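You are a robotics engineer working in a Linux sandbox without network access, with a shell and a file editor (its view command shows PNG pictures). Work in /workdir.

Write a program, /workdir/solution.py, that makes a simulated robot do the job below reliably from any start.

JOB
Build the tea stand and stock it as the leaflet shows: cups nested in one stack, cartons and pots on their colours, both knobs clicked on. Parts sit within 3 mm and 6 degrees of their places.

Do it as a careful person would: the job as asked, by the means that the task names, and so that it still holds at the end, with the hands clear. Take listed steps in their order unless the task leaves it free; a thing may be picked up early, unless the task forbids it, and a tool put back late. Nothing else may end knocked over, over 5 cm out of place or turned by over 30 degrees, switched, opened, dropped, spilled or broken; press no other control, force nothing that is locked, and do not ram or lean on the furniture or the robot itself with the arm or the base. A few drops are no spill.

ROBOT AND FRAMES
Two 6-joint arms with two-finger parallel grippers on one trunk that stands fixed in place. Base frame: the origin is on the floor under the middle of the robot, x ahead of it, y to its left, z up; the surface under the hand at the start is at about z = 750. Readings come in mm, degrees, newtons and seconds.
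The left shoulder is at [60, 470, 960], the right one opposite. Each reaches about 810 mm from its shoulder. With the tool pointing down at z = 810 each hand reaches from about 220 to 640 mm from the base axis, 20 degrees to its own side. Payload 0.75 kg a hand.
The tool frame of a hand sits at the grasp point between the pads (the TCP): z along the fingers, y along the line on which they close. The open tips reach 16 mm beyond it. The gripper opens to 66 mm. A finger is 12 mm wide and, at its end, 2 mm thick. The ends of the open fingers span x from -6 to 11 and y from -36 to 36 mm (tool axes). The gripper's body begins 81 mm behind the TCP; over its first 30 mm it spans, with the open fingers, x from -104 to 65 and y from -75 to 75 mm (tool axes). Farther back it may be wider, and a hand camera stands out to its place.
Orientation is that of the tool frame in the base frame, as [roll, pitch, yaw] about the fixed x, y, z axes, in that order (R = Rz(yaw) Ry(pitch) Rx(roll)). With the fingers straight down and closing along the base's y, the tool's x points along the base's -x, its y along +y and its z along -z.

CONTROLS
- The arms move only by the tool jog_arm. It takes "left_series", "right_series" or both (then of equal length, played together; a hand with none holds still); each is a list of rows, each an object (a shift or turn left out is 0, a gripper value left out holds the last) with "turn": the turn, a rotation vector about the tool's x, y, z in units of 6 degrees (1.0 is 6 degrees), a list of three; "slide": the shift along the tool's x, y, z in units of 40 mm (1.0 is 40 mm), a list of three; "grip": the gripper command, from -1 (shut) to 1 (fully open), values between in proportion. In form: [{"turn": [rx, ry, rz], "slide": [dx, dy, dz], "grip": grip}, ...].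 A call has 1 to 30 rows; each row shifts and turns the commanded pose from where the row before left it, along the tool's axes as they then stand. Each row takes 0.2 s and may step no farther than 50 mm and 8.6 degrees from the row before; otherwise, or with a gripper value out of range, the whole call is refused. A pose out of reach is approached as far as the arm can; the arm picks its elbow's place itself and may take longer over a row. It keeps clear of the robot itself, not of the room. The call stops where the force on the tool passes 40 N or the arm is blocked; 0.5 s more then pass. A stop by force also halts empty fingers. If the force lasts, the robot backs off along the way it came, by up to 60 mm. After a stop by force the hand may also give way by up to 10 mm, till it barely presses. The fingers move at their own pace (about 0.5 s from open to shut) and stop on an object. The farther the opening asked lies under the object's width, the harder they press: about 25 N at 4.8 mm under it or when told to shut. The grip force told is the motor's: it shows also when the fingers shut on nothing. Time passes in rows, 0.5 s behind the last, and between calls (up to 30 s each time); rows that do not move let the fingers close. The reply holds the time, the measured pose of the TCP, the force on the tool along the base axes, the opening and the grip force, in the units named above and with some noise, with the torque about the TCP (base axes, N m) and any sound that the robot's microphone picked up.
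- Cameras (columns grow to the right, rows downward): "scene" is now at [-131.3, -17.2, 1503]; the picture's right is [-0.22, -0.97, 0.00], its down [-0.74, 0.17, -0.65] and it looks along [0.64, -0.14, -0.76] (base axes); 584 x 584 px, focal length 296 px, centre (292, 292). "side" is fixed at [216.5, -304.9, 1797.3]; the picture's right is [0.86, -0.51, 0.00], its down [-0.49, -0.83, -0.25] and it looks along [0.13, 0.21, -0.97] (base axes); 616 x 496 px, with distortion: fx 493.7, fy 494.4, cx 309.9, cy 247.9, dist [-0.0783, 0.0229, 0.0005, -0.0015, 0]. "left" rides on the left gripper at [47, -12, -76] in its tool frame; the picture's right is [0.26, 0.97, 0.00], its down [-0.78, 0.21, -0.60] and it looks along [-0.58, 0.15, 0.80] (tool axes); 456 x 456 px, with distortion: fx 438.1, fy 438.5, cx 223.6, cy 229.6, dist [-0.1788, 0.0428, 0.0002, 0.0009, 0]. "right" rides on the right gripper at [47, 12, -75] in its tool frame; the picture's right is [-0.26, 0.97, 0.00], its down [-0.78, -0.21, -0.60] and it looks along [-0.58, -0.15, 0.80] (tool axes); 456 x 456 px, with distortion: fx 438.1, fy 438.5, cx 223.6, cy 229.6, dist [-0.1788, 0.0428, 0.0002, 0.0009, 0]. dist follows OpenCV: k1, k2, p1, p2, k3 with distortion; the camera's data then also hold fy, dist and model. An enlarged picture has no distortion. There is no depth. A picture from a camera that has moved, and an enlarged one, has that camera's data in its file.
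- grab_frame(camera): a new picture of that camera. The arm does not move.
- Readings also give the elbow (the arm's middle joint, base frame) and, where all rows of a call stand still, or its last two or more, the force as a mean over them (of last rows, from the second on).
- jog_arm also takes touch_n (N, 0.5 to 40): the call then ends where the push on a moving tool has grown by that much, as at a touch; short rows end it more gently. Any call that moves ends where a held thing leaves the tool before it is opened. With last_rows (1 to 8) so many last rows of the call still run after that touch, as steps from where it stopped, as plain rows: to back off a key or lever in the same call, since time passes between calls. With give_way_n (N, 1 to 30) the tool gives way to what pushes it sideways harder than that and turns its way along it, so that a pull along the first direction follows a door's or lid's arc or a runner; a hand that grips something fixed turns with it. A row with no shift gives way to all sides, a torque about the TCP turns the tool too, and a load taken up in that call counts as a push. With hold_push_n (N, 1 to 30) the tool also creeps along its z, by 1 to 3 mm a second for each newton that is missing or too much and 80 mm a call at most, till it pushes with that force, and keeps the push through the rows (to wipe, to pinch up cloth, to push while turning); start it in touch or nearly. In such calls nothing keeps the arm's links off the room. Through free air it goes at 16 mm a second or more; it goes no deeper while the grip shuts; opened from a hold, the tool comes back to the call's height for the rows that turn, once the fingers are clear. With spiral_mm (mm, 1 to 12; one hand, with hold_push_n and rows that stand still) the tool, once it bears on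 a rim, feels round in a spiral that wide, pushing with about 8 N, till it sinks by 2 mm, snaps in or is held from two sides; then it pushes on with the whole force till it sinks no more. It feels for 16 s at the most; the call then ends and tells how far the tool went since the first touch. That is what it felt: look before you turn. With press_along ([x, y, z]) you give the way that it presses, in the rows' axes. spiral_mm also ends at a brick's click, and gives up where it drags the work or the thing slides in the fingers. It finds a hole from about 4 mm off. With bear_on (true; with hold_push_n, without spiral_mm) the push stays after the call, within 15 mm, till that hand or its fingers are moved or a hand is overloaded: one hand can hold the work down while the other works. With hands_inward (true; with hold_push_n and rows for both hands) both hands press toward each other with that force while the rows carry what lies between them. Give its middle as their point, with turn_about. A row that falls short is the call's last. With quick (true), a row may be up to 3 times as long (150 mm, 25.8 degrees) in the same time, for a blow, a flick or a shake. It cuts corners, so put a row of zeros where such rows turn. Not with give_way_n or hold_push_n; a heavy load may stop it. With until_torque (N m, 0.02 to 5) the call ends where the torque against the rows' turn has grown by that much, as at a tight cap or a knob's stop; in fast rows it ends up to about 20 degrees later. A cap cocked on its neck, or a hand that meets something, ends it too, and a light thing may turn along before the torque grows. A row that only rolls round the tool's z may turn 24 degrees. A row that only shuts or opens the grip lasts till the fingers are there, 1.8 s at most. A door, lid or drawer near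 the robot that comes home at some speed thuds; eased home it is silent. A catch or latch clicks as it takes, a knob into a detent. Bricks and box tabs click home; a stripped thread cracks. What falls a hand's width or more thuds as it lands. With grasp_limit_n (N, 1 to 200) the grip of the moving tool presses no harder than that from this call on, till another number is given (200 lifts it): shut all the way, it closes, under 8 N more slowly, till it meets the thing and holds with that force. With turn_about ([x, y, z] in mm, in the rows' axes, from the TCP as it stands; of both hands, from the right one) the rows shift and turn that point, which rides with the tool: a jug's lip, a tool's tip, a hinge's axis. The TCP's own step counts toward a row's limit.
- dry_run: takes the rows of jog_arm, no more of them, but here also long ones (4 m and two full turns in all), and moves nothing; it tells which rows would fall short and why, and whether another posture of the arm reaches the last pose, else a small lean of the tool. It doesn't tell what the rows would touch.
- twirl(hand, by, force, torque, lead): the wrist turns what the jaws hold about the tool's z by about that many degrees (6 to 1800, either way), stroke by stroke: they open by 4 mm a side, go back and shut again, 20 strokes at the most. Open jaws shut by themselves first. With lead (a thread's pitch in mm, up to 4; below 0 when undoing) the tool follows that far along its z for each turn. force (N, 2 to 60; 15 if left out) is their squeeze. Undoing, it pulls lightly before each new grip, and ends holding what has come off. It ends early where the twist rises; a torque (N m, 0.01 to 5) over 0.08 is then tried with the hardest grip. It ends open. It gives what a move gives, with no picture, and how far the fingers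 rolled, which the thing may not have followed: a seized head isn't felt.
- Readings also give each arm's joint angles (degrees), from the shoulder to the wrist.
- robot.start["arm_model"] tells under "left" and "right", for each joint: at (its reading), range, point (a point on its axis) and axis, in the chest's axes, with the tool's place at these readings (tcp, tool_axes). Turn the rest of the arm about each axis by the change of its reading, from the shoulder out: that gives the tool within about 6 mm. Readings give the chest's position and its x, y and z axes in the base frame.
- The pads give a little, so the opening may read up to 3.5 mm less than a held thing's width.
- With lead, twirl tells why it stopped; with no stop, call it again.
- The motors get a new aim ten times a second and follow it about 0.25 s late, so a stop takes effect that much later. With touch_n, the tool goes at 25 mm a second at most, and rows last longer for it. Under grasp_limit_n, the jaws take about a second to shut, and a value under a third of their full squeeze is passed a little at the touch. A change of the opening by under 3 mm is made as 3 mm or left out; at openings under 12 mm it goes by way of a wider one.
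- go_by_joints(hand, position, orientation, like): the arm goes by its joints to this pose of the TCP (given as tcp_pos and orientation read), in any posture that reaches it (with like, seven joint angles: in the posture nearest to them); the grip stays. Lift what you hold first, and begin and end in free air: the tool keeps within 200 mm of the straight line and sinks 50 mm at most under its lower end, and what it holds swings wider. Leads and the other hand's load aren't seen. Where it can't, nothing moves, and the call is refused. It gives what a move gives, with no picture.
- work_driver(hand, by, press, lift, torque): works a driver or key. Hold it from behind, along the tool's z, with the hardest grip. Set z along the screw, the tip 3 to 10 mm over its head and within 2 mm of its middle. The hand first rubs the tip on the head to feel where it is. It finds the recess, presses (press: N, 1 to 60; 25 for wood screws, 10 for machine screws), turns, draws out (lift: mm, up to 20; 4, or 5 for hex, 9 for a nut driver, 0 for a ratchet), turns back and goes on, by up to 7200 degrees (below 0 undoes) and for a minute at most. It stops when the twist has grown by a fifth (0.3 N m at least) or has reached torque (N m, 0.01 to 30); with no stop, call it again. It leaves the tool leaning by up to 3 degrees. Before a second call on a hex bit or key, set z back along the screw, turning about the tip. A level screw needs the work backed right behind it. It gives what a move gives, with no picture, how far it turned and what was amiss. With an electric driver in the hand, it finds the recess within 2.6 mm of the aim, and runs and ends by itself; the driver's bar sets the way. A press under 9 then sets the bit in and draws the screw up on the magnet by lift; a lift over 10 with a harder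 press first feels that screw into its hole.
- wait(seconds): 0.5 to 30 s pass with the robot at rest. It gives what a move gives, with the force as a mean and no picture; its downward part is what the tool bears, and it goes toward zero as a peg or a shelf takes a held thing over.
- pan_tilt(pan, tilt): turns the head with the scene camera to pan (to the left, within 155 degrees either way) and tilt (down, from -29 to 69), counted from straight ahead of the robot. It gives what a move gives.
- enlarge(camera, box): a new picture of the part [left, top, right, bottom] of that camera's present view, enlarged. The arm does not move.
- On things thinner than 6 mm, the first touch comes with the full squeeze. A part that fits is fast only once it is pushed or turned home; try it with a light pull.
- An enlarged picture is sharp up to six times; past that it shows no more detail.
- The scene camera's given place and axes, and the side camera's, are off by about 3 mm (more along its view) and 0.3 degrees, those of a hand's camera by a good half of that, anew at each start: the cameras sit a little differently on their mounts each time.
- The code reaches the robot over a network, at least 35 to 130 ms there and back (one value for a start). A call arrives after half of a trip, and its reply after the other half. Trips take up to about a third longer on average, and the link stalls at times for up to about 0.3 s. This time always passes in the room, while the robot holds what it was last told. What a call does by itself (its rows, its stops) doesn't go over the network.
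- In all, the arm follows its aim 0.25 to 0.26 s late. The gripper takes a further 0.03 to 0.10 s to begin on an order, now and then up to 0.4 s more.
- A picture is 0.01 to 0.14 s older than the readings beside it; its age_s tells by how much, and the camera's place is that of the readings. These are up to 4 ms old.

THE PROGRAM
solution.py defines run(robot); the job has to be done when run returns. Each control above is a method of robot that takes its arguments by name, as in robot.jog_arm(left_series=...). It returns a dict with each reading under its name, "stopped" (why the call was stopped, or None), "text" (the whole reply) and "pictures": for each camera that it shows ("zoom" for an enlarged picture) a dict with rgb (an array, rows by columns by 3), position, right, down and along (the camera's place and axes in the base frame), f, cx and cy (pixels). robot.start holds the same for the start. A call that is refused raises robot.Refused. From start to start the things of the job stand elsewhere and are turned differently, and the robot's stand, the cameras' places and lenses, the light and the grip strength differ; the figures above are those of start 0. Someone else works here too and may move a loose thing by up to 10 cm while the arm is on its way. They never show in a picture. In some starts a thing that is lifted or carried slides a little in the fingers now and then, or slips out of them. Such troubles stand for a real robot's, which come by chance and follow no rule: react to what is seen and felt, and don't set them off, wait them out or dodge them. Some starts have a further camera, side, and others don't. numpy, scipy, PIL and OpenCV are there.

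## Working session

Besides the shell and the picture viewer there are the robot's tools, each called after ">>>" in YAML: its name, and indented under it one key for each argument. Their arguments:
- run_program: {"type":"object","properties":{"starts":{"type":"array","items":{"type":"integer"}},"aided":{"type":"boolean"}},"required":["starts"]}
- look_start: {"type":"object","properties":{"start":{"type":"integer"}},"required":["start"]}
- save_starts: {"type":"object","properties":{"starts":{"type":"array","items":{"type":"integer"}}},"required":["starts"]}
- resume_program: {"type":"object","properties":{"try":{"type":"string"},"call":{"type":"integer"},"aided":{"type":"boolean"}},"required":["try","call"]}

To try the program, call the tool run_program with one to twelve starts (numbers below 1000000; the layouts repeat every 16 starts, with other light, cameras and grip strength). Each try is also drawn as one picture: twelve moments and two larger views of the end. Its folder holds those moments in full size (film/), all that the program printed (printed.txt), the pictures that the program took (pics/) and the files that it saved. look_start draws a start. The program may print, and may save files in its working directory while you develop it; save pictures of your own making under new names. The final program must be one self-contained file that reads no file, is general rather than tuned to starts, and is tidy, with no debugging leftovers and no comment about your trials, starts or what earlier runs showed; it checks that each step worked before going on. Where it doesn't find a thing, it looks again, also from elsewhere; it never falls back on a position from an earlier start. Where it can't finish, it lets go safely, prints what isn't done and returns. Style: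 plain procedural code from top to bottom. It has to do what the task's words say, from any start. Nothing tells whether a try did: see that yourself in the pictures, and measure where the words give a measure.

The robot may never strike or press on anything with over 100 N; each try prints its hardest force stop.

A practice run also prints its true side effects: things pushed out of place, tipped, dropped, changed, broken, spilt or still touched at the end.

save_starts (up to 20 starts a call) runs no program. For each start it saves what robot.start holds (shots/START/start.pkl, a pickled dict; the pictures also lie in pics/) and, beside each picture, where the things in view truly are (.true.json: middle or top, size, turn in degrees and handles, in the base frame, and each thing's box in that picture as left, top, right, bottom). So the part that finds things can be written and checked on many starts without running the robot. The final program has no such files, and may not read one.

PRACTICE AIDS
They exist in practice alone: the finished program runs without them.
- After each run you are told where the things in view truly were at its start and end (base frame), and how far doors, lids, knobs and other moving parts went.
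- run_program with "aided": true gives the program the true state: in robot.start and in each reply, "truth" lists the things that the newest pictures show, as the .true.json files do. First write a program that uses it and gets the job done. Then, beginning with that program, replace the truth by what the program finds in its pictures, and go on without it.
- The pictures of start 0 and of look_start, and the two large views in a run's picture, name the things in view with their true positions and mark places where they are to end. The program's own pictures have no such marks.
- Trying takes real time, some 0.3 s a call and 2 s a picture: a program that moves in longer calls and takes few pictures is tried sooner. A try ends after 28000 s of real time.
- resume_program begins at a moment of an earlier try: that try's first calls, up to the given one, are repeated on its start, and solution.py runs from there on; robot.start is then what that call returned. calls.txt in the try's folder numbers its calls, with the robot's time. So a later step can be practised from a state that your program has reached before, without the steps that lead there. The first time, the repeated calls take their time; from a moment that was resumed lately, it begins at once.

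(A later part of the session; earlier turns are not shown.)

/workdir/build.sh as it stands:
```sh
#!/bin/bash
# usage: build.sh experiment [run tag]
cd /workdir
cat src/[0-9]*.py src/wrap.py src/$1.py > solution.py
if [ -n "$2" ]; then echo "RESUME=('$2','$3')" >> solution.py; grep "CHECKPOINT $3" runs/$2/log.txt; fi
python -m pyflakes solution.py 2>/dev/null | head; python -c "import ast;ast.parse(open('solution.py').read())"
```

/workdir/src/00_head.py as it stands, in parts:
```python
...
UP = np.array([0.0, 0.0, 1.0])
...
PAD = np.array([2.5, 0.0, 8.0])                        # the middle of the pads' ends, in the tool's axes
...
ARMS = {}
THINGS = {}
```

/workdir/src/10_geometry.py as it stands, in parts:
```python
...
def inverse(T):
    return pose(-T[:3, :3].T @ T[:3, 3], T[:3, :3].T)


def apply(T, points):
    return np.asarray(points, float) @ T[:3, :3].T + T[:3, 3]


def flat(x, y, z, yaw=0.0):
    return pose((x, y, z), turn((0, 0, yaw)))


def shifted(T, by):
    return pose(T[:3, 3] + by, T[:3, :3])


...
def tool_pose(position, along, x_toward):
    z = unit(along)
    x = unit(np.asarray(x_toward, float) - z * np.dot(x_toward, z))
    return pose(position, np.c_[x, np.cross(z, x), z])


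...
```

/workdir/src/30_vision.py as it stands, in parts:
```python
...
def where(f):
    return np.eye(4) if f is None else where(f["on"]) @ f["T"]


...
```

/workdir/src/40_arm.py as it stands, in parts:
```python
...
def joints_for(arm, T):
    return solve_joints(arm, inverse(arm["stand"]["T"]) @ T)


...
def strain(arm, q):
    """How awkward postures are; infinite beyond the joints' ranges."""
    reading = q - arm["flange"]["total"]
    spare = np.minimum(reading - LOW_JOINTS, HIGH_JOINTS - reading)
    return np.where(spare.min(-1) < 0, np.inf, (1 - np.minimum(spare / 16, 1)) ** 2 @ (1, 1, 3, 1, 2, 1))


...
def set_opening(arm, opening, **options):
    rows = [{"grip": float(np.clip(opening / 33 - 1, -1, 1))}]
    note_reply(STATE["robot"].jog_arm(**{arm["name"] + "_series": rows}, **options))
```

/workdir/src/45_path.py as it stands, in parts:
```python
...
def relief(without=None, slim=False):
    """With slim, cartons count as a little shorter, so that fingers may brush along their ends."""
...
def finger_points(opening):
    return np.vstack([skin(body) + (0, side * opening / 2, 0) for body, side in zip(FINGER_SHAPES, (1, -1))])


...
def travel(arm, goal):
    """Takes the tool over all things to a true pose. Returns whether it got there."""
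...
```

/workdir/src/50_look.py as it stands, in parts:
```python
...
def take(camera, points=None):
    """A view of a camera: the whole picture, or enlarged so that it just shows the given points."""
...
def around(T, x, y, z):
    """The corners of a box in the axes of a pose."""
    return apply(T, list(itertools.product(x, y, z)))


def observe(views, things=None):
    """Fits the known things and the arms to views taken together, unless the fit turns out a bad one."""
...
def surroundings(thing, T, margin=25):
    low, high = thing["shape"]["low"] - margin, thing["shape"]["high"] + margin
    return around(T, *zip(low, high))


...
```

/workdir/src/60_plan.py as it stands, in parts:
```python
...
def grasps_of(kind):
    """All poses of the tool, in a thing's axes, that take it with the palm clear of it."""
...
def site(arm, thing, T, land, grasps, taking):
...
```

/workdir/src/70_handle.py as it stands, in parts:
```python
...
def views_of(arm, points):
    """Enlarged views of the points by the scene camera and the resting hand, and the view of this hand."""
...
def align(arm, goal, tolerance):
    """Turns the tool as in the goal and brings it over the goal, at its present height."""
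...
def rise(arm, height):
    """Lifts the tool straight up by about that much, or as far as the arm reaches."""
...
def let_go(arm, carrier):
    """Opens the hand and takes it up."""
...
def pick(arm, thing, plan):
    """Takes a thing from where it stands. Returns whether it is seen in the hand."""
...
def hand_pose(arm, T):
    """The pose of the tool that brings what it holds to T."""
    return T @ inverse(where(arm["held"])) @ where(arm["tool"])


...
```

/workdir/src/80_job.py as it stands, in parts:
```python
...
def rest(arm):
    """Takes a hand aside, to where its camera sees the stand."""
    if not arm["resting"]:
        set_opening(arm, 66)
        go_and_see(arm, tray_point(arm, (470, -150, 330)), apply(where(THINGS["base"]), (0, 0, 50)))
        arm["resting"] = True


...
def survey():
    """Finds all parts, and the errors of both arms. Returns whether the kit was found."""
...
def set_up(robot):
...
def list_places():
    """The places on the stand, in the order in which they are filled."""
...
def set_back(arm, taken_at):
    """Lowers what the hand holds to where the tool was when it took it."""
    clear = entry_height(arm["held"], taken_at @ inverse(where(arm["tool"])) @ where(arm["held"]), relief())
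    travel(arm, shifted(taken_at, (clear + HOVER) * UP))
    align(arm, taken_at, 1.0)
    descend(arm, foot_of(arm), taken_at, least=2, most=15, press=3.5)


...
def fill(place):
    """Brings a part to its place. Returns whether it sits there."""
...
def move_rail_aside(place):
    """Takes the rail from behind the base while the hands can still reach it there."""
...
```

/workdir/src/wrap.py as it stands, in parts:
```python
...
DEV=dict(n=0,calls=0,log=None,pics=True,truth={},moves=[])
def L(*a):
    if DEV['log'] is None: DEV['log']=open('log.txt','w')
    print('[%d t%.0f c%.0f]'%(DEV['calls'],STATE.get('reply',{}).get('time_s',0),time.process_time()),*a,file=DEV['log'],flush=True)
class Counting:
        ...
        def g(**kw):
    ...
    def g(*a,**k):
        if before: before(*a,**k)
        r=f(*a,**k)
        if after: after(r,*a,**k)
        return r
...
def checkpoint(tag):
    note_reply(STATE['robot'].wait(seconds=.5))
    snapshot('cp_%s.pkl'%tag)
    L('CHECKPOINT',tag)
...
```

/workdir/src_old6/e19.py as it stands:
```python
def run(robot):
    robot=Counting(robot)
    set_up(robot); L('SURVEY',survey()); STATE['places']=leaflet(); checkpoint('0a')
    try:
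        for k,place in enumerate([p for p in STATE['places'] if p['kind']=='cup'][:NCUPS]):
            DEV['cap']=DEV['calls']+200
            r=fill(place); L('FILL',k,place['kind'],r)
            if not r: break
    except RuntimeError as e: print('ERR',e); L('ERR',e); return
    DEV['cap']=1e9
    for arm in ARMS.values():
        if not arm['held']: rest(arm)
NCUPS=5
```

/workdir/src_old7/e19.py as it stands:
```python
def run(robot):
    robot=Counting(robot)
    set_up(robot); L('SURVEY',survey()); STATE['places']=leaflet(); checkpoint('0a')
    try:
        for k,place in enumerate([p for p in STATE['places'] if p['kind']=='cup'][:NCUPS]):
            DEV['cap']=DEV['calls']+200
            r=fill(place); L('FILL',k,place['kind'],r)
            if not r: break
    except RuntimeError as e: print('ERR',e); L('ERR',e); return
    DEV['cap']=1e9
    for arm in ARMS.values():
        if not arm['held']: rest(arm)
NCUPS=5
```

```bash
cd /workdir && cat src/e19.py; cat > src/e24.py <<'EOF'
_run=run; _fill=fill; _descend=descend
def tips(arm):
    P=apply(inverse(where(THINGS['tray']))@where(arm['tool']),finger_points(arm['opening'])); h=len(P)//2
    return [p[p[:,2].argmin()].round(1) for p in (P[:h],P[h:])]
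def descend(arm,point,goal,**k):
    r=_descend(arm,point,goal,**k)
    if DEV.get('watch'):
        L('  DESC',r,'err',(apply(where(arm['tool']),point)-apply(goal,point)).round(1),'tips',tips(arm))
        if not r and DEV['watch']==1:
            P=around(where(arm['tool']),(-40,40),(-40,40),(-30,30))
            observe([take('scene',P),take('right',P),take('left')]); L('  after look tips',tips(arm))
    return r
def run(robot):
    robot=Counting(robot); set_up(robot); survey(); places=list_places()
    move_rail_aside(places[-3])
    for place in places:
        if place['kind']=='cup': L('FILL',fill(place))
    arm=ARMS['left']; tray=THINGS['tray']; DEV['watch']=1
    knob=max((t for t in THINGS.values() if t['kind']=='knob'),key=lambda t:t['T'][1,3]); L('knob',knob['T'][:3,3])
    rest(ARMS['right'])
    land=relief(knob); grasps=grasps_of('knob'); end=site(arm,knob,where(knob),land,grasps,True)
    for along,z in (((0.38,-0.5,-0.78),15),((0.44,-0.58,-0.69),18)):
        best=min(((norm(end['poses'][i,t][:3,2]-along)+abs(apply(g['T'],PAD)[2]-z),i,t) for i,g in enumerate(grasps) for t in range(20) if np.isfinite(end['bounds'][i,t]) and g['T'][2,0]>0))
        _,i,t=best; plan=dict(grasp=grasps[i],start=end['places'][t],carrier=tray); L('TRY',best,end['poses'][i,t][:3,2])
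        if pick(arm,knob,plan):
            set_back(arm,hand_pose(arm,plan['start'])); let_go(arm,tray); observe(views_of(arm,surroundings(knob,where(knob))))
    checkpoint('a'); DEV['watch']=2
    set_opening(arm,0)
    for x,y in [(-230,y) for y in (-165,-178,-181,-184,-187,-190,-193,-200)]+[(x,-100) for x in (-360,-364,-368,-372,-376)]:
        side=(x==-230); T=where(tray)@tool_pose((x,y,30),-UP,(1,0,0) if side else (0,1,0))
        if np.isinf(strain(arm,joints_for(arm,T))): T=T@flat(0,0,0,180)
        travel(arm,shifted(T,15*UP)); observe(views_of(arm,around(T,(-40,40),(-40,40),(-30,30)))); align(arm,T,1.0)
        L('PROBE',x,y); _descend(arm,PAD,shifted(T,-10*UP),exact=.6); descend(arm,PAD,shifted(T,-45*UP),least=2,most=2.5,press=2.5); rise(arm,25)
EOF
./build.sh e24
```

```text
def run(robot):
    robot=Counting(robot)
    set_up(robot); L('SURVEY',survey()); STATE['places']=list_places(); checkpoint('0a')
    try:
        for k,place in enumerate([p for p in STATE['places'] if p['kind']=='cup'][:NCUPS]):
            DEV['cap']=DEV['calls']+200
            r=fill(place); L('FILL',k,place['kind'],r)
            if not r: break
    except RuntimeError as e: print('ERR',e); L('ERR',e); return
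    DEV['cap']=1e9
    for arm in ARMS.values():
        if not arm['held']: rest(arm)
NCUPS=5
```

>>> run_program:
  starts: [74,58]
  aided: false

```text
start 74: the program ran to its end; ended at 718 s after 693 calls; force stops 0; side effects: none; picture: runs/051_start74/film.png
truly, at the start (base frame, mm): stand base middle [534.0, -90.0, 768.0], turned -90.0 degrees; long wall middle [441.0, -90.0, 783.0], turned -90.0 degrees; long wall middle [388.0, -90.0, 783.0], turned -90.0 degrees; short divider middle [585.0, -295.0, 788.0], turned -90.0 degrees; short divider middle [585.0, -335.0, 788.0], turned -90.0 degrees; tall end panel middle [585.0, -375.0, 833.0], turned -90.0 degrees; tall end panel middle [585.0, -415.0, 833.0], turned -90.0 degrees; top rail middle [637.0, -90.0, 776.0], turned -90.0 degrees; small tea cup middle [371.0, 228.0, 786.0], turned -56.0 degrees; small tea cup middle [503.0, 225.0, 786.0], turned -90.0 degrees; small tea cup middle [602.0, 193.0, 786.0], turned -73.0 degrees; small tea cup middle [398.0, 132.0, 786.0], turned -90.0 degrees; small tea cup middle [493.0, 132.0, 786.0], turned -90.0 degrees; tea carton middle [450.0, -380.0, 794.0], turned 90.0 degrees; tea carton middle [387.0, -416.0, 794.0], turned 8.0 degrees; tea carton middle [463.0, -295.0, 794.0], turned -90.0 degrees
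truly, at the end (base frame, mm): stand base middle [534.0, -90.0, 768.0], turned -90.0 degrees; long wall middle [441.0, -90.0, 783.0], turned -90.0 degrees; long wall middle [388.0, -90.0, 783.0], turned -90.0 degrees; short divider middle [585.0, -295.0, 788.0], turned -90.0 degrees; short divider middle [585.0, -335.0, 788.0], turned -90.0 degrees; tall end panel middle [585.0, -375.0, 833.0], turned -90.0 degrees; tall end panel middle [585.0, -415.0, 833.0], turned -90.0 degrees; top rail middle [490.0, -590.0, 755.0], turned 149.0 degrees; small tea cup middle [535.0, 0.0, 818.0], turned 176.0 degrees; small tea cup middle [535.0, 0.0, 862.0], turned -2.0 degrees; small tea cup middle [535.0, 0.0, 804.0], turned -111.0 degrees; small tea cup middle [535.0, 0.0, 832.0], turned 179.0 degrees; small tea cup middle [535.0, 0.0, 847.0], turned -41.0 degrees; tea carton middle [450.0, -380.0, 794.0], turned 90.0 degrees; tea carton middle [387.0, -416.0, 794.0], turned 9.0 degrees; tea carton middle [463.0, -295.0, 794.0], turned -90.0 degrees

start 58: the program ran to its end; ended at 677 s after 676 calls; force stops 0; side effects: none; picture: runs/051_start58/film.png
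truly, at the start (base frame, mm): stand base middle [534.0, -90.0, 768.0], turned -90.0 degrees; long wall middle [441.0, -90.0, 783.0], turned -90.0 degrees; long wall middle [388.0, -90.0, 783.0], turned -90.0 degrees; short divider middle [585.0, -295.0, 788.0], turned -90.0 degrees; short divider middle [585.0, -335.0, 788.0], turned -90.0 degrees; tall end panel middle [585.0, -375.0, 833.0], turned -90.0 degrees; tall end panel middle [585.0, -415.0, 833.0], turned -90.0 degrees; top rail middle [637.0, -90.0, 776.0], turned -90.0 degrees; small tea cup middle [371.0, 228.0, 786.0], turned -56.0 degrees; small tea cup middle [503.0, 225.0, 786.0], turned -90.0 degrees; small tea cup middle [602.0, 193.0, 786.0], turned -73.0 degrees; small tea cup middle [398.0, 132.0, 786.0], turned -90.0 degrees; small tea cup middle [493.0, 132.0, 786.0], turned -90.0 degrees; tea carton middle [450.0, -380.0, 794.0], turned 90.0 degrees; tea carton middle [387.0, -416.0, 794.0], turned 9.0 degrees; tea carton middle [463.0, -295.0, 794.0], turned -90.0 degrees
truly, at the end (base frame, mm): stand base middle [534.0, -90.0, 768.0], turned -90.0 degrees; long wall middle [441.0, -90.0, 783.0], turned -90.0 degrees; long wall middle [388.0, -90.0, 783.0], turned -90.0 degrees; short divider middle [585.0, -295.0, 788.0], turned -90.0 degrees; short divider middle [585.0, -335.0, 788.0], turned -90.0 degrees; tall end panel middle [585.0, -375.0, 833.0], turned -90.0 degrees; tall end panel middle [585.0, -415.0, 833.0], turned -90.0 degrees; top rail middle [497.0, -536.0, 755.0], turned 1.0 degrees; small tea cup middle [534.0, -1.0, 817.0], turned 70.0 degrees; small tea cup middle [534.0, -1.0, 859.0], turned -1.0 degrees; small tea cup middle [534.0, -1.0, 804.0], turned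 -110.0 degrees; small tea cup middle [534.0, -1.0, 845.0], turned 158.0 degrees; small tea cup middle [534.0, -1.0, 830.0], turned -56.0 degrees; tea carton middle [450.0, -380.0, 794.0], turned 90.0 degrees; tea carton middle [387.0, -416.0, 794.0], turned 9.0 degrees; tea carton middle [463.0, -295.0, 794.0], turned -90.0 degrees
```

```bash
cd /workdir; for r in 74 58; do echo == $r; grep -E "knob|TRY|DESC|PROBE|after look|grasp off|PICK" runs/051_start$r/log.txt | sed -e 's/ t[0-9]* c[0-9]*\]/]/' -e 's/array//g' -e 's/  */ /g' | awk '/knob \[/{p=1} p' | cut -c1-170; done
```

```text
== 74
[411] knob [-183.16 107.95 0.12]
[411] TRY (np.float64(0.02257880616142993), 33, 12) [ 0.36 -0.49 -0.79]
[424] DESC True err [-0.3 0.5 -3.3] tips [([-170.1, 90.7, 20.6]), ([-194. , 123.7, 21.2])]
[433] DESC False err [-0. 0.4 1. ] tips [([-170.1, 91.5, 7.8]), ([-193.6, 123.6, 7.9])]
[436] after look tips [([-170.3, 91.1, 7.9]), ([-193.8, 123.2, 8. ])]
[438] PICK knob 2 False 38.2
[438] TRY (np.float64(0.0269420435435993), 53, 12) [ 0.42 -0.57 -0.7 ]
[450] DESC True err [-0.5 0.3 -1.7] tips [([-170.4, 93.2, 22.5]), ([-194.5, 126. , 22.5])]
[459] DESC True err [-0.8 -0. -1.5] tips [([-170.2, 92.8, 8.6]), ([-194. , 125.6, 8.5])]
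[460] grasp off [-0.7 0.3 -3. ] w 19.1
[465] PICK knob 2 True 19.1
[482] DESC False err [0.2 0. 0.8] tips [([-176.6, 101. , 7.3]), ([-189.2, 118.5, 7. ])]
[485] after look tips [([-176.3, 101.2, 7.1]), ([-189. , 118.7, 6.8])]
[501] PROBE -230 -165
[508] DESC False err [-0.9 1.6 30.5] tips [([-223.6, -165.9, 0.2]), ([-223.6, -163.4, 0.2])]
[516] PROBE -230 -178
[526] DESC False err [-1.2 0. 30.5] tips [([-231.6, -179.2, 0.2]), ([-231.6, -176.7, 0.2])]
[534] PROBE -230 -181
[542] DESC False err [ 0.2 0.2 30.5] tips [([-231.9, -183.2, 0.2]), ([-231.9, -180.7, 0.3])]
[550] PROBE -230 -184
[557] DESC False err [ 0.4 0.1 31.2] tips [([-231.8, -186.1, 0.9]), ([-231.8, -183.6, 0.9])]
[565] PROBE -230 -187
[571] DESC False err [-0. -0.3 38.1] tips [([-231.4, -189.4, 7.9]), ([-231.4, -186.9, 7.9])]
[577] PROBE -230 -190
[583] DESC False err [-0.2 -0.2 38.3] tips [([-231.5, -190.3, 8. ]), ([-231.5, -187.8, 8. ])]
[590] PROBE -230 -193
[597] DESC False err [-0.3 0.4 34.1] tips [([-222.3, -195.8, 3.8]), ([-222.3, -193.3, 3.8])]
[604] PROBE -230 -200
[613] DESC False err [-1.1 1. 25.4] tips [([-222.9, -203.6, -4.9]), ([-222.9, -201.1, -4.9])]
[622] PROBE -360 -100
[630] DESC False err [ 0.5 0.1 30.6] tips [([-360.1, -101.2, 0.4]), ([-362.6, -101.2, 0.4])]
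[638] PROBE -364 -100
[646] DESC False err [-0.1 -0.8 34.3] tips [([-363.2, -101.7, 4. ]), ([-365.7, -101.7, 4. ])]
[654] PROBE -368 -100
[660] DESC False err [ 0.8 0.2 38.3] tips [([-368.2, -100.8, 8. ]), ([-370.7, -100.8, 8. ])]
[667] PROBE -372 -100
[675] DESC False err [ 1.2 1. 31.5] tips [([-373. , -100.4, 1.2]), ([-375.5, -100.5, 1.2])]
[682] PROBE -376 -100
[692] DESC False err [ 1.4 -0.1 25.6] tips [([-375.9, -100.2, -4.7]), ([-378.4, -100.2, -4.7])]
== 58
[402] knob [-182.98 107.96 0.02]
[402] TRY (np.float64(0.020625987556715922), 33, 12) [ 0.36 -0.49 -0.79]
[413] DESC True err [ 0. 0.8 -0.1] tips [([-170.1, 91.1, 23.8]), ([-194.2, 124. , 24.1])]
[422] DESC False err [-1. 0. -1.1] tips [([-169.7, 90.3, 5.7]), ([-192.9, 122.7, 5.9])]
[425] after look tips [([-169.4, 90. , 5.9]), ([-192.6, 122.4, 6.2])]
[426] PICK knob 2 False 38.3
[426] TRY (np.float64(0.024857192654840547), 53, 12) [ 0.42 -0.57 -0.7 ]
[441] DESC True err [ 0.1 0. -2.9] tips [([-169.7, 93.9, 21.2]), ([-193.9, 126.8, 21.2])]
[449] DESC True err [-0. 0.3 -1.1] tips [([-168.7, 91.6, 8.8]), ([-192.6, 124.7, 9. ])]
[450] grasp off [ 0.8 0.1 -0.5] w 18.9
[455] PICK knob 2 True 18.9
[464] DESC True err [-1. -1. 0.3] tips [([-174.7, 100.3, 8.4]), ([-187.2, 117.6, 8.2])]
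[480] PROBE -230 -165
[492] DESC False err [ 1. -0.9 30.1] tips [([-230.8, -166.4, -0.2]), ([-230.8, -163.9, -0.1])]
[501] PROBE -230 -178
[508] DESC False err [-1.3 0.9 30.3] tips [([-222.8, -179.3, -0.1]), ([-222.8, -176.8, -0.1])]
[516] PROBE -230 -181
[526] DESC False err [-0.8 0.2 30. ] tips [([-231.8, -184.3, -0.3]), ([-231.8, -181.8, -0.3])]
[532] PROBE -230 -184
[542] DESC False err [ 0.8 -0.1 30. ] tips [([-231.6, -185.6, -0.3]), ([-231.6, -183.1, -0.3])]
[549] PROBE -230 -187
[556] DESC False err [-0.3 -0.4 37.9] tips [([-231.3, -189.6, 7.7]), ([-231.3, -187.1, 7.7])]
[562] PROBE -230 -190
[568] DESC False err [ 0.3 0.1 38. ] tips [([-231.8, -189.7, 7.7]), ([-231.8, -187.2, 7.7])]
[574] PROBE -230 -193
[582] DESC False err [-0.2 -0.6 34. ] tips [([-231. , -193.3, 3.7]), ([-231. , -190.8, 3.7])]
[590] PROBE -230 -200
[600] DESC False err [-0.9 0. 25.1] tips [([-222. , -203.3, -5.2]), ([-222. , -200.8, -5.2])]
[609] PROBE -360 -100
[617] DESC False err [-2. 0.3 30.4] tips [([-360.3, -94. , 0.1]), ([-362.8, -94. , 0.1])]
[625] PROBE -364 -100
[630] DESC False err [-0.2 0.4 38.3] tips [([-361.9, -92.2, 8.1]), ([-364.4, -92.2, 8.1])]
[637] PROBE -368 -100
[643] DESC False err [ 0.3 0.3 38.5] tips [([-368.2, -101.4, 8.2]), ([-370.7, -101.4, 8.2])]
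[650] PROBE -372 -100
[657] DESC False err [-0.5 0.7 31.8] tips [([-372.7, -92.5, 1.5]), ([-375.2, -92.5, 1.5])]
[664] PROBE -376 -100
[674] DESC False err [ 0.7 -0.3 25.6] tips [([-373.2, -100.9, -4.6]), ([-375.7, -100.9, -4.6])]
```

```bash
cd /workdir && . tmp/fn.sh; for r in 74 58; do echo == $r; grep -E "PLAN cup|LOGO|yaw|release|AFTER" runs/051_start$r/log.txt | sed -e 's/ t[0-9]* c[0-9]*\]/]/' -e 's/  */ /g' | cut -c1-150 | head -34; done; grep -n "4, x + 4\|y - 4, y + 4\|372" src/[0-9]*.py
```

```text
== 74
[95] release [ 0.55 -0.53 11.88 0.23 -0.41 -0.15]
[100] AFTER True [ 0.33 -5.76 0.07 0.47 -0.04 -0.53]
[100] PLAN cup cup 3 left cost 0.4 at [ 0. -29. 58.] w2 along [ 0.37 -0.14 -0.92]
[131] yaw before 18
[134] LOGO 144 world 109
[134] yaw after 18
[168] release [ 1.31 0.34 0.33 0.41 -0.1 -0.04]
[174] AFTER True [ 0.69 0.63 -0.18 -0.19 0.35 0. ]
[174] PLAN cup cup 5 left cost 1.2 at [ 0. -29. 58.] w2 along [-0.21 0.46 -0.86]
[202] yaw before -90
[205] LOGO 178 world 124
[205] yaw after -88
[230] release [ 0.47 -0.14 11.13 -0.11 -0.32 0.29]
[236] AFTER True [ 0.54 0.06 1.09 0.24 -0.39 0.01]
[236] PLAN cup cup 1 left cost 1.2 at [ 0. -29. 58.] w2 along [ 0.1 0.5 -0.86]
[264] yaw before -90
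[267] LOGO 1 world 92
[267] yaw after -91
[290] release [ 0.51 -0.61 12.75 0.29 -0.34 0.05]
[296] AFTER True [ 0.55 -0.17 1.48 -0.07 -0.42 0.01]
[296] PLAN cup cup 2 left cost 1.3 at [ 0. 29. 58.] w2 along [ 0.05 -0.51 -0.86]
[325] yaw before 72
[328] LOGO 165 world 92
[328] yaw after 69
[350] release [-0.23 -0.2 12.63 0.02 -0.21 -0.07]
[356] AFTER True [-0.32 0.35 1.3 -0.07 0.06 -0. ]
[356] PLAN cup cup 4 left cost 1.3 at [ 0. 29. 58.] w2 along [-0.45 -0.26 -0.86]
[381] yaw before -162
[384] LOGO 73 world 91
[384] yaw after -163
[405] release [-0.34 0.31 11.94 -0.62 0.5 0.06]
[411] AFTER True [ 0.03 0.16 2.05 -0.26 -0.43 -0. ]
[485] release 
== 58
[98] release [ 2.95 0.65 6.99 -0.12 -0.24 0.15]
[104] AFTER True [2.83 3.05 0.04 0.11 0.06 0.57]
[104] PLAN cup cup 5 left cost 0.4 at [ 0. -29. 58.] w2 along [ 0.37 -0.14 -0.92]
[131] yaw before 18
[134] LOGO 145 world 110
[134] yaw after 17
[162] release [ 2.08 -0.12 0.59 -0.12 -0.53 -0.24]
[168] AFTER True [ 0.97 0.39 -0.4 -0.1 0.3 -0.01]
[168] PLAN cup cup 3 left cost 1.2 at [ 0. 29. 58.] w2 along [-0.47 0.21 -0.86]
[195] yaw before 180
[198] LOGO 161 world 125
[198] yaw after -179
[225] release [ 1.06 0.13 8.53 -0.03 -0.52 -0.16]
[231] AFTER True [0.68 0.98 0.48 0.28 0.53 0.02]
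[231] PLAN cup cup 2 left cost 1.2 at [ 0. 29. 58.] w2 along [ 0.05 -0.51 -0.86]
[255] yaw before 54
[258] LOGO 163 world 89
[258] yaw after 53
[281] release [-1.79 0.72 10.04 0.37 1.01 -0.22]
[287] AFTER True [-0.36 -0.37 0.1 -0.21 0.48 0.01]
[287] PLAN cup cup 1 left cost 1.3 at [ 0. -29. 58.] w2 along [ 0.1 0.5 -0.86]
[312] yaw before -108
[315] LOGO 0 world 91
[315] yaw after -108
[336] release [ 0.22 0.37 11.02 0.54 -0.59 -0.01]
[342] AFTER True [ 0.39 -0.04 0.77 -0.44 -0.59 0.01]
[342] PLAN cup cup 4 left cost 1.3 at [ 0. 29. 58.] w2 along [-0.45 -0.26 -0.86]
[369] yaw before -162
[372] LOGO 73 world 90
[372] yaw after -163
[396] release [ 0.26 0.71 11.6 -0.47 -0.11 -0.33]
[402] AFTER True [ 0.15 0.19 1.21 -0.23 -0.27 -0.01]
[464] release 
src/20_parts.py:50:    return np.where((abs(x) < 372) & (-190 < y) & (y < 130), 0, TABLE_Z - TRAY_Z)
src/20_parts.py:58:    solids += [block((x - 4, x + 4), (88, 118), (0, 16)) for x in (-90, 90)]
src/20_parts.py:59:    solids += [block((x - 4, x + 4), (-190, 130), (-5, 5)) for x in (-368, 368)]
src/20_parts.py:60:    solids += [block((-372, 372), (y - 4, y + 4), (-5, 5)) for y in (-186, 126)]
```

```bash
cd /workdir; ls; wc -l src/*; cat src/20_parts.py
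```

```text
build.sh
dev.py
final.sh
mont.py
pics
runs
shots
solution.py
src
src_old1
src_old2
src_old3
src_old4
src_old5
src_old6
src_old7
src_old8
src_old9
start0
tmp
    39 src/00_head.py
   209 src/10_geometry.py
   125 src/20_parts.py
   321 src/30_vision.py
   150 src/40_arm.py
   132 src/45_path.py
   355 src/50_look.py
   161 src/60_plan.py
   319 src/70_handle.py
   272 src/80_job.py
    58 src/base0.py
    40 src/e1.py
    17 src/e10.py
    20 src/e11.py
    39 src/e12.py
    19 src/e13.py
    33 src/e14.py
    14 src/e15.py
    23 src/e16.py
    15 src/e17.py
    23 src/e18.py
    13 src/e19.py
    47 src/e2.py
    59 src/e20.py
    63 src/e21.py
    15 src/e22.py
     8 src/e23.py
    33 src/e24.py
    29 src/e3.py
    15 src/e4.py
    37 src/e5.py
    21 src/e6.py
    31 src/e7.py
    23 src/e8.py
    24 src/e9.py
   128 src/wrap.py
  2930 total
# ---------------------------------------------------------------- the kit (origin at the foot, x along the long side)

WALNUT, BIRCH, TEAL, OAK = (74, 51, 35), (106, 90, 58), (38, 59, 60), (101, 93, 69)
GROOVE, RECESS, CUP_BROWN, PAPER, FINGER_GREY = (32, 20, 12), (53, 37, 26), (54, 38, 23), (135, 135, 128), (17, 17, 18)
PAINT = {"green": (37, 82, 47), "red": (98, 38, 33), "yellow": (127, 105, 29), "white": (120, 122, 120), "black": (22, 25, 27)}
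TRAY_Z, TABLE_Z = 755.0, 750.0
DECK, GROOVE_DEPTH, RECESS_DEPTH = 26.0, 8.0, 8.0
WALL_Y, DIVIDER_X, PANEL_X, CUP_X = 42.0, 45.0, 135.0, -90.0
CUP_PITCH, CUP_SINK = 13.2, 48.6       # how far a nested cup stands above the one below, and how deep it lies in it
CUP_DROP = 13.3                        # a cup is let go this far above its place in the stack, and so settles straight
CUP_FACET = 18                         # degrees that each flat strip of a cup's wall takes up
CUP_PICTURE = ((18, 31), (20, 29), (26, 18), (29, 20), (32, 21))       # heights on its wall, and degrees to either side
CARTONS, POTS, PLATES = ("green", "red", "yellow"), ("white", "black"), ("divider", "panel")
POCKET_X = {"green": -27.0, "red": 0.0, "yellow": 27.0, "white": 69.6, "black": 110.6}


def base_shape():
    floor = DECK - RECESS_DEPTH
    holes = [block((-150.5, 150.5), (y - 3.25, y + 3.25), (DECK - GROOVE_DEPTH, DECK), GROOVE) for y in (-WALL_Y, WALL_Y)]
    holes.append(drum(CUP_X, 0, (floor, DECK), (24.75, 24.75), RECESS))
    marks = []
    for colour, x in POCKET_X.items():
        if colour in POTS:
            holes.append(drum(x, 0, (floor, DECK), (17.75, 17.75), RECESS))
        else:
            holes.append(block((x - 11.75, x + 11.75), (-28.75, 28.75), (floor, DECK), RECESS))
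        radius = 12 if colour in POTS else 9
        marks.append(drum(x, 0, (floor, floor + 0.3), (radius, radius), PAINT[colour]))
    return shape([block((-160, 160), (-60, 60), (12, DECK), WALNUT, holes), block((-158, 158), (-56, 56), (0, 12))] + marks)


def wall_shape():
    ends = [-150] + [x + side * 3.3 for x in (-PANEL_X, -DIVIDER_X, DIVIDER_X, PANEL_X) for side in (-1, 1)] + [150]
    teeth = [prism([(a, 36), (b, 36), (b, 54), (b - 2, 56), (a + 2, 56), (a, 54)], -3, 3, BIRCH)
             for a, b in zip(ends[::2], ends[1::2])]
    return shape([block((-150, 150), (-3, 3), (0, 36), BIRCH)] + teeth)


def cross_plate(half_outline, more=()):
    """A plate with two slots from below, which straddle the long walls."""
    outline = half_outline + [(-x, z) for x, z in half_outline[::-1]]
    ends = [-58, -WALL_Y - 3.3, -WALL_Y + 3.3, WALL_Y - 3.3, WALL_Y + 3.3, 58]
    legs = [prism([(a + 1.5, 0), (b - 1.5, 0), (b, 1.5), (b, 24.5), (a, 24.5), (a, 1.5)], -3, 3, BIRCH)
            for a, b in zip(ends[::2], ends[1::2])]
    return shape([prism([(-58, 24.5), (58, 24.5)] + outline, -3, 3, BIRCH)] + legs + list(more))


def ground(x, y):
    """The height of the tray, or of the table round it, at points in the tray's axes."""
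    return np.where((abs(x) < 372) & (-190 < y) & (y < 130), 0, TABLE_Z - TRAY_Z)


def tray_shape():
    """The tray with its holders and the table, seen from where the base lies when it is delivered."""
    solids = [block((-368, 368), (-185, 125), (-5, 0), TEAL), block((-650, 650), (-215, 520), (-30, -5), OAK)]
    solids += [block((x - 8, x + 8), (y - 8.5, y + 8.5), (0, 10)) for x in (-110, 110) for y in (-93, -146)]
    solids += [block((x - 9.5, x + 9.5), (21, 81), (0, 12)) for x in (205, 245, 285, 325)]
    solids += [block((x - 4, x + 4), (88, 118), (0, 16)) for x in (-90, 90)]
    solids += [block((x - 4, x + 4), (-190, 130), (-5, 5)) for x in (-368, 368)]
    solids += [block((-372, 372), (y - 4, y + 4), (-5, 5)) for y in (-186, 126)]
    for solid in solids:
        solid["lines"] = []
    return shape(solids)


SHAPES = {
    "base": base_shape(),
    "wall": wall_shape(),
    "tray": tray_shape(),
    "leaflet": shape([prism([(0, 0), (3, 0), (143, 264), (140, 264)], -210, 210, PAPER)]),
    "easel": shape([prism([(-10, 0), (205, 0), (140, 275)], -218, 218)]),       # the room that the leaflet takes up
    "divider": cross_plate([(58, 60), (52, 66)]),
    "panel": cross_plate([(58, 60), (20, 131), (14, 135)], [drum(0, 0, (135, 157), (3, 3), WALNUT)]),
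    "rail": shape([block((-155, 155), (-12, 12), (0, 10), WALNUT,
                         [drum(x, 0, (0, 10), (4, 4), GROOVE) for x in (-PANEL_X, PANEL_X)])]),
    "cup": shape([drum(0, 0, (0, 60), (22.5, 29.6), CUP_BROWN, [drum(0, 0, (4, 60), (22.5, 28.9))]),
                  drum(0, 0, (60, 61.8), (30.7, 30.7), PAPER, [drum(0, 0, (60, 61.8), (28.9, 28.9))], shading=0)]),
    "knob": shape([drum(0, 0, (0, 15.5), (9.9, 9.9), PAINT["red"]), drum(0, 0, (15.5, 20), (9.9, 7), PAINT["red"], shading=0.75)]),
}
for name in CARTONS:
    SHAPES[name] = shape([block((-28, 28), (-11, 11), (0, 78), PAINT[name])])
for name in POTS:
    radius, shading = (16.6, 0) if name == "black" else (17, 0.38)       # the black one mirrors its surroundings
    SHAPES[name] = shape([drum(0, 0, (0, 70), (radius, radius), PAINT[name], [drum(0, 0, (3, 70), (15.3, 15.3))], shading),
                          drum(0, 0, (70, 100), (13.5, 16))])
for name, body in SHAPES.items():
    body["round"] = name in ("cup", "knob") + POTS
    body["height"] = 70 if name in POTS else body["high"][2]
    body["colours"] = [solid["colour"] for solid in body["solids"] if solid["colour"]]
SHAPES["black"]["colours"] += [(22, 33, 33), (62, 50, 32)]       # the tray mirrored in it, and its stirrers

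# Each part by name, with its kind and, if it comes in a holder, its place on the tray.
PARTS = [("base", "base", None), ("near wall", "wall", flat(0, -145.7, 0)), ("far wall", "wall", flat(0, -92.8, 0)),
         ("first divider", "divider", flat(205.5, 51.1, 0, 90)), ("second divider", "divider", flat(245.5, 51.1, 0, 90)),
         ("first panel", "panel", flat(285.5, 51.1, 0, 90)), ("second panel", "panel", flat(325.5, 51.1, 0, 90)),
         ("rail", "rail", flat(0, 103, 16))]
PARTS += [(colour + " carton", colour, None) for colour in CARTONS]
PARTS += [("cup %d" % number, "cup", None) for number in range(1, 6)]
PARTS += [(colour + " pot", colour, None) for colour in POTS]
PARTS += [("knob %d" % number, "knob", None) for number in (1, 2)]


def finger_shape(side):
    """A finger, from its inner face at the tip. Only the edges that the hand's camera sees are marked."""
    def section(z, x, y):
        return [(a, side * b, z) for a in x for b in y]

    tip, waist = section(15.27, (-1.67, 8.08), (0, 2.5)), section(-20.7, (-14.47, 15.42), (3.53, 17.68))
    lines = [(tip[0], waist[0]), (tip[3], waist[3]), (tip[0], tip[2])]
    return shape([hull(tip + waist, FINGER_GREY, lines),
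                  hull(waist + section(-60, (-28, 29), (5, 30)) + section(-75, (-20, 20), (5, 28)))])


def palm_shape(side):
    """The gripper behind its fingers, with the cameras on it and the wrist."""
    rail = [(x, y, z) for z in (-72, -103) for sx in (-1, 1) for sy in (-1, 1) for x, y in ((33 * sx, 45 * sy), (20 * sx, 76 * sy))]
    return shape([hull(rail), block((33, 68), sorted((-side * 2, -side * 22)), (-100, -74)),
                  block((-107, -33), (-26, 26), (-140, -92)), block((-33, 33), (-33, 33), (-225, -103))])


FINGER_SHAPES = [finger_shape(side) for side in (1, -1)]
FOREARM = shape([block((-25, 25), (-48, 48), (-70, 22)), block((-26, 26), (-30, 30), (-320, -70))])
UPPER_ARM = shape([block((-70, 35), (-55, 55), (-40, 330))])
```

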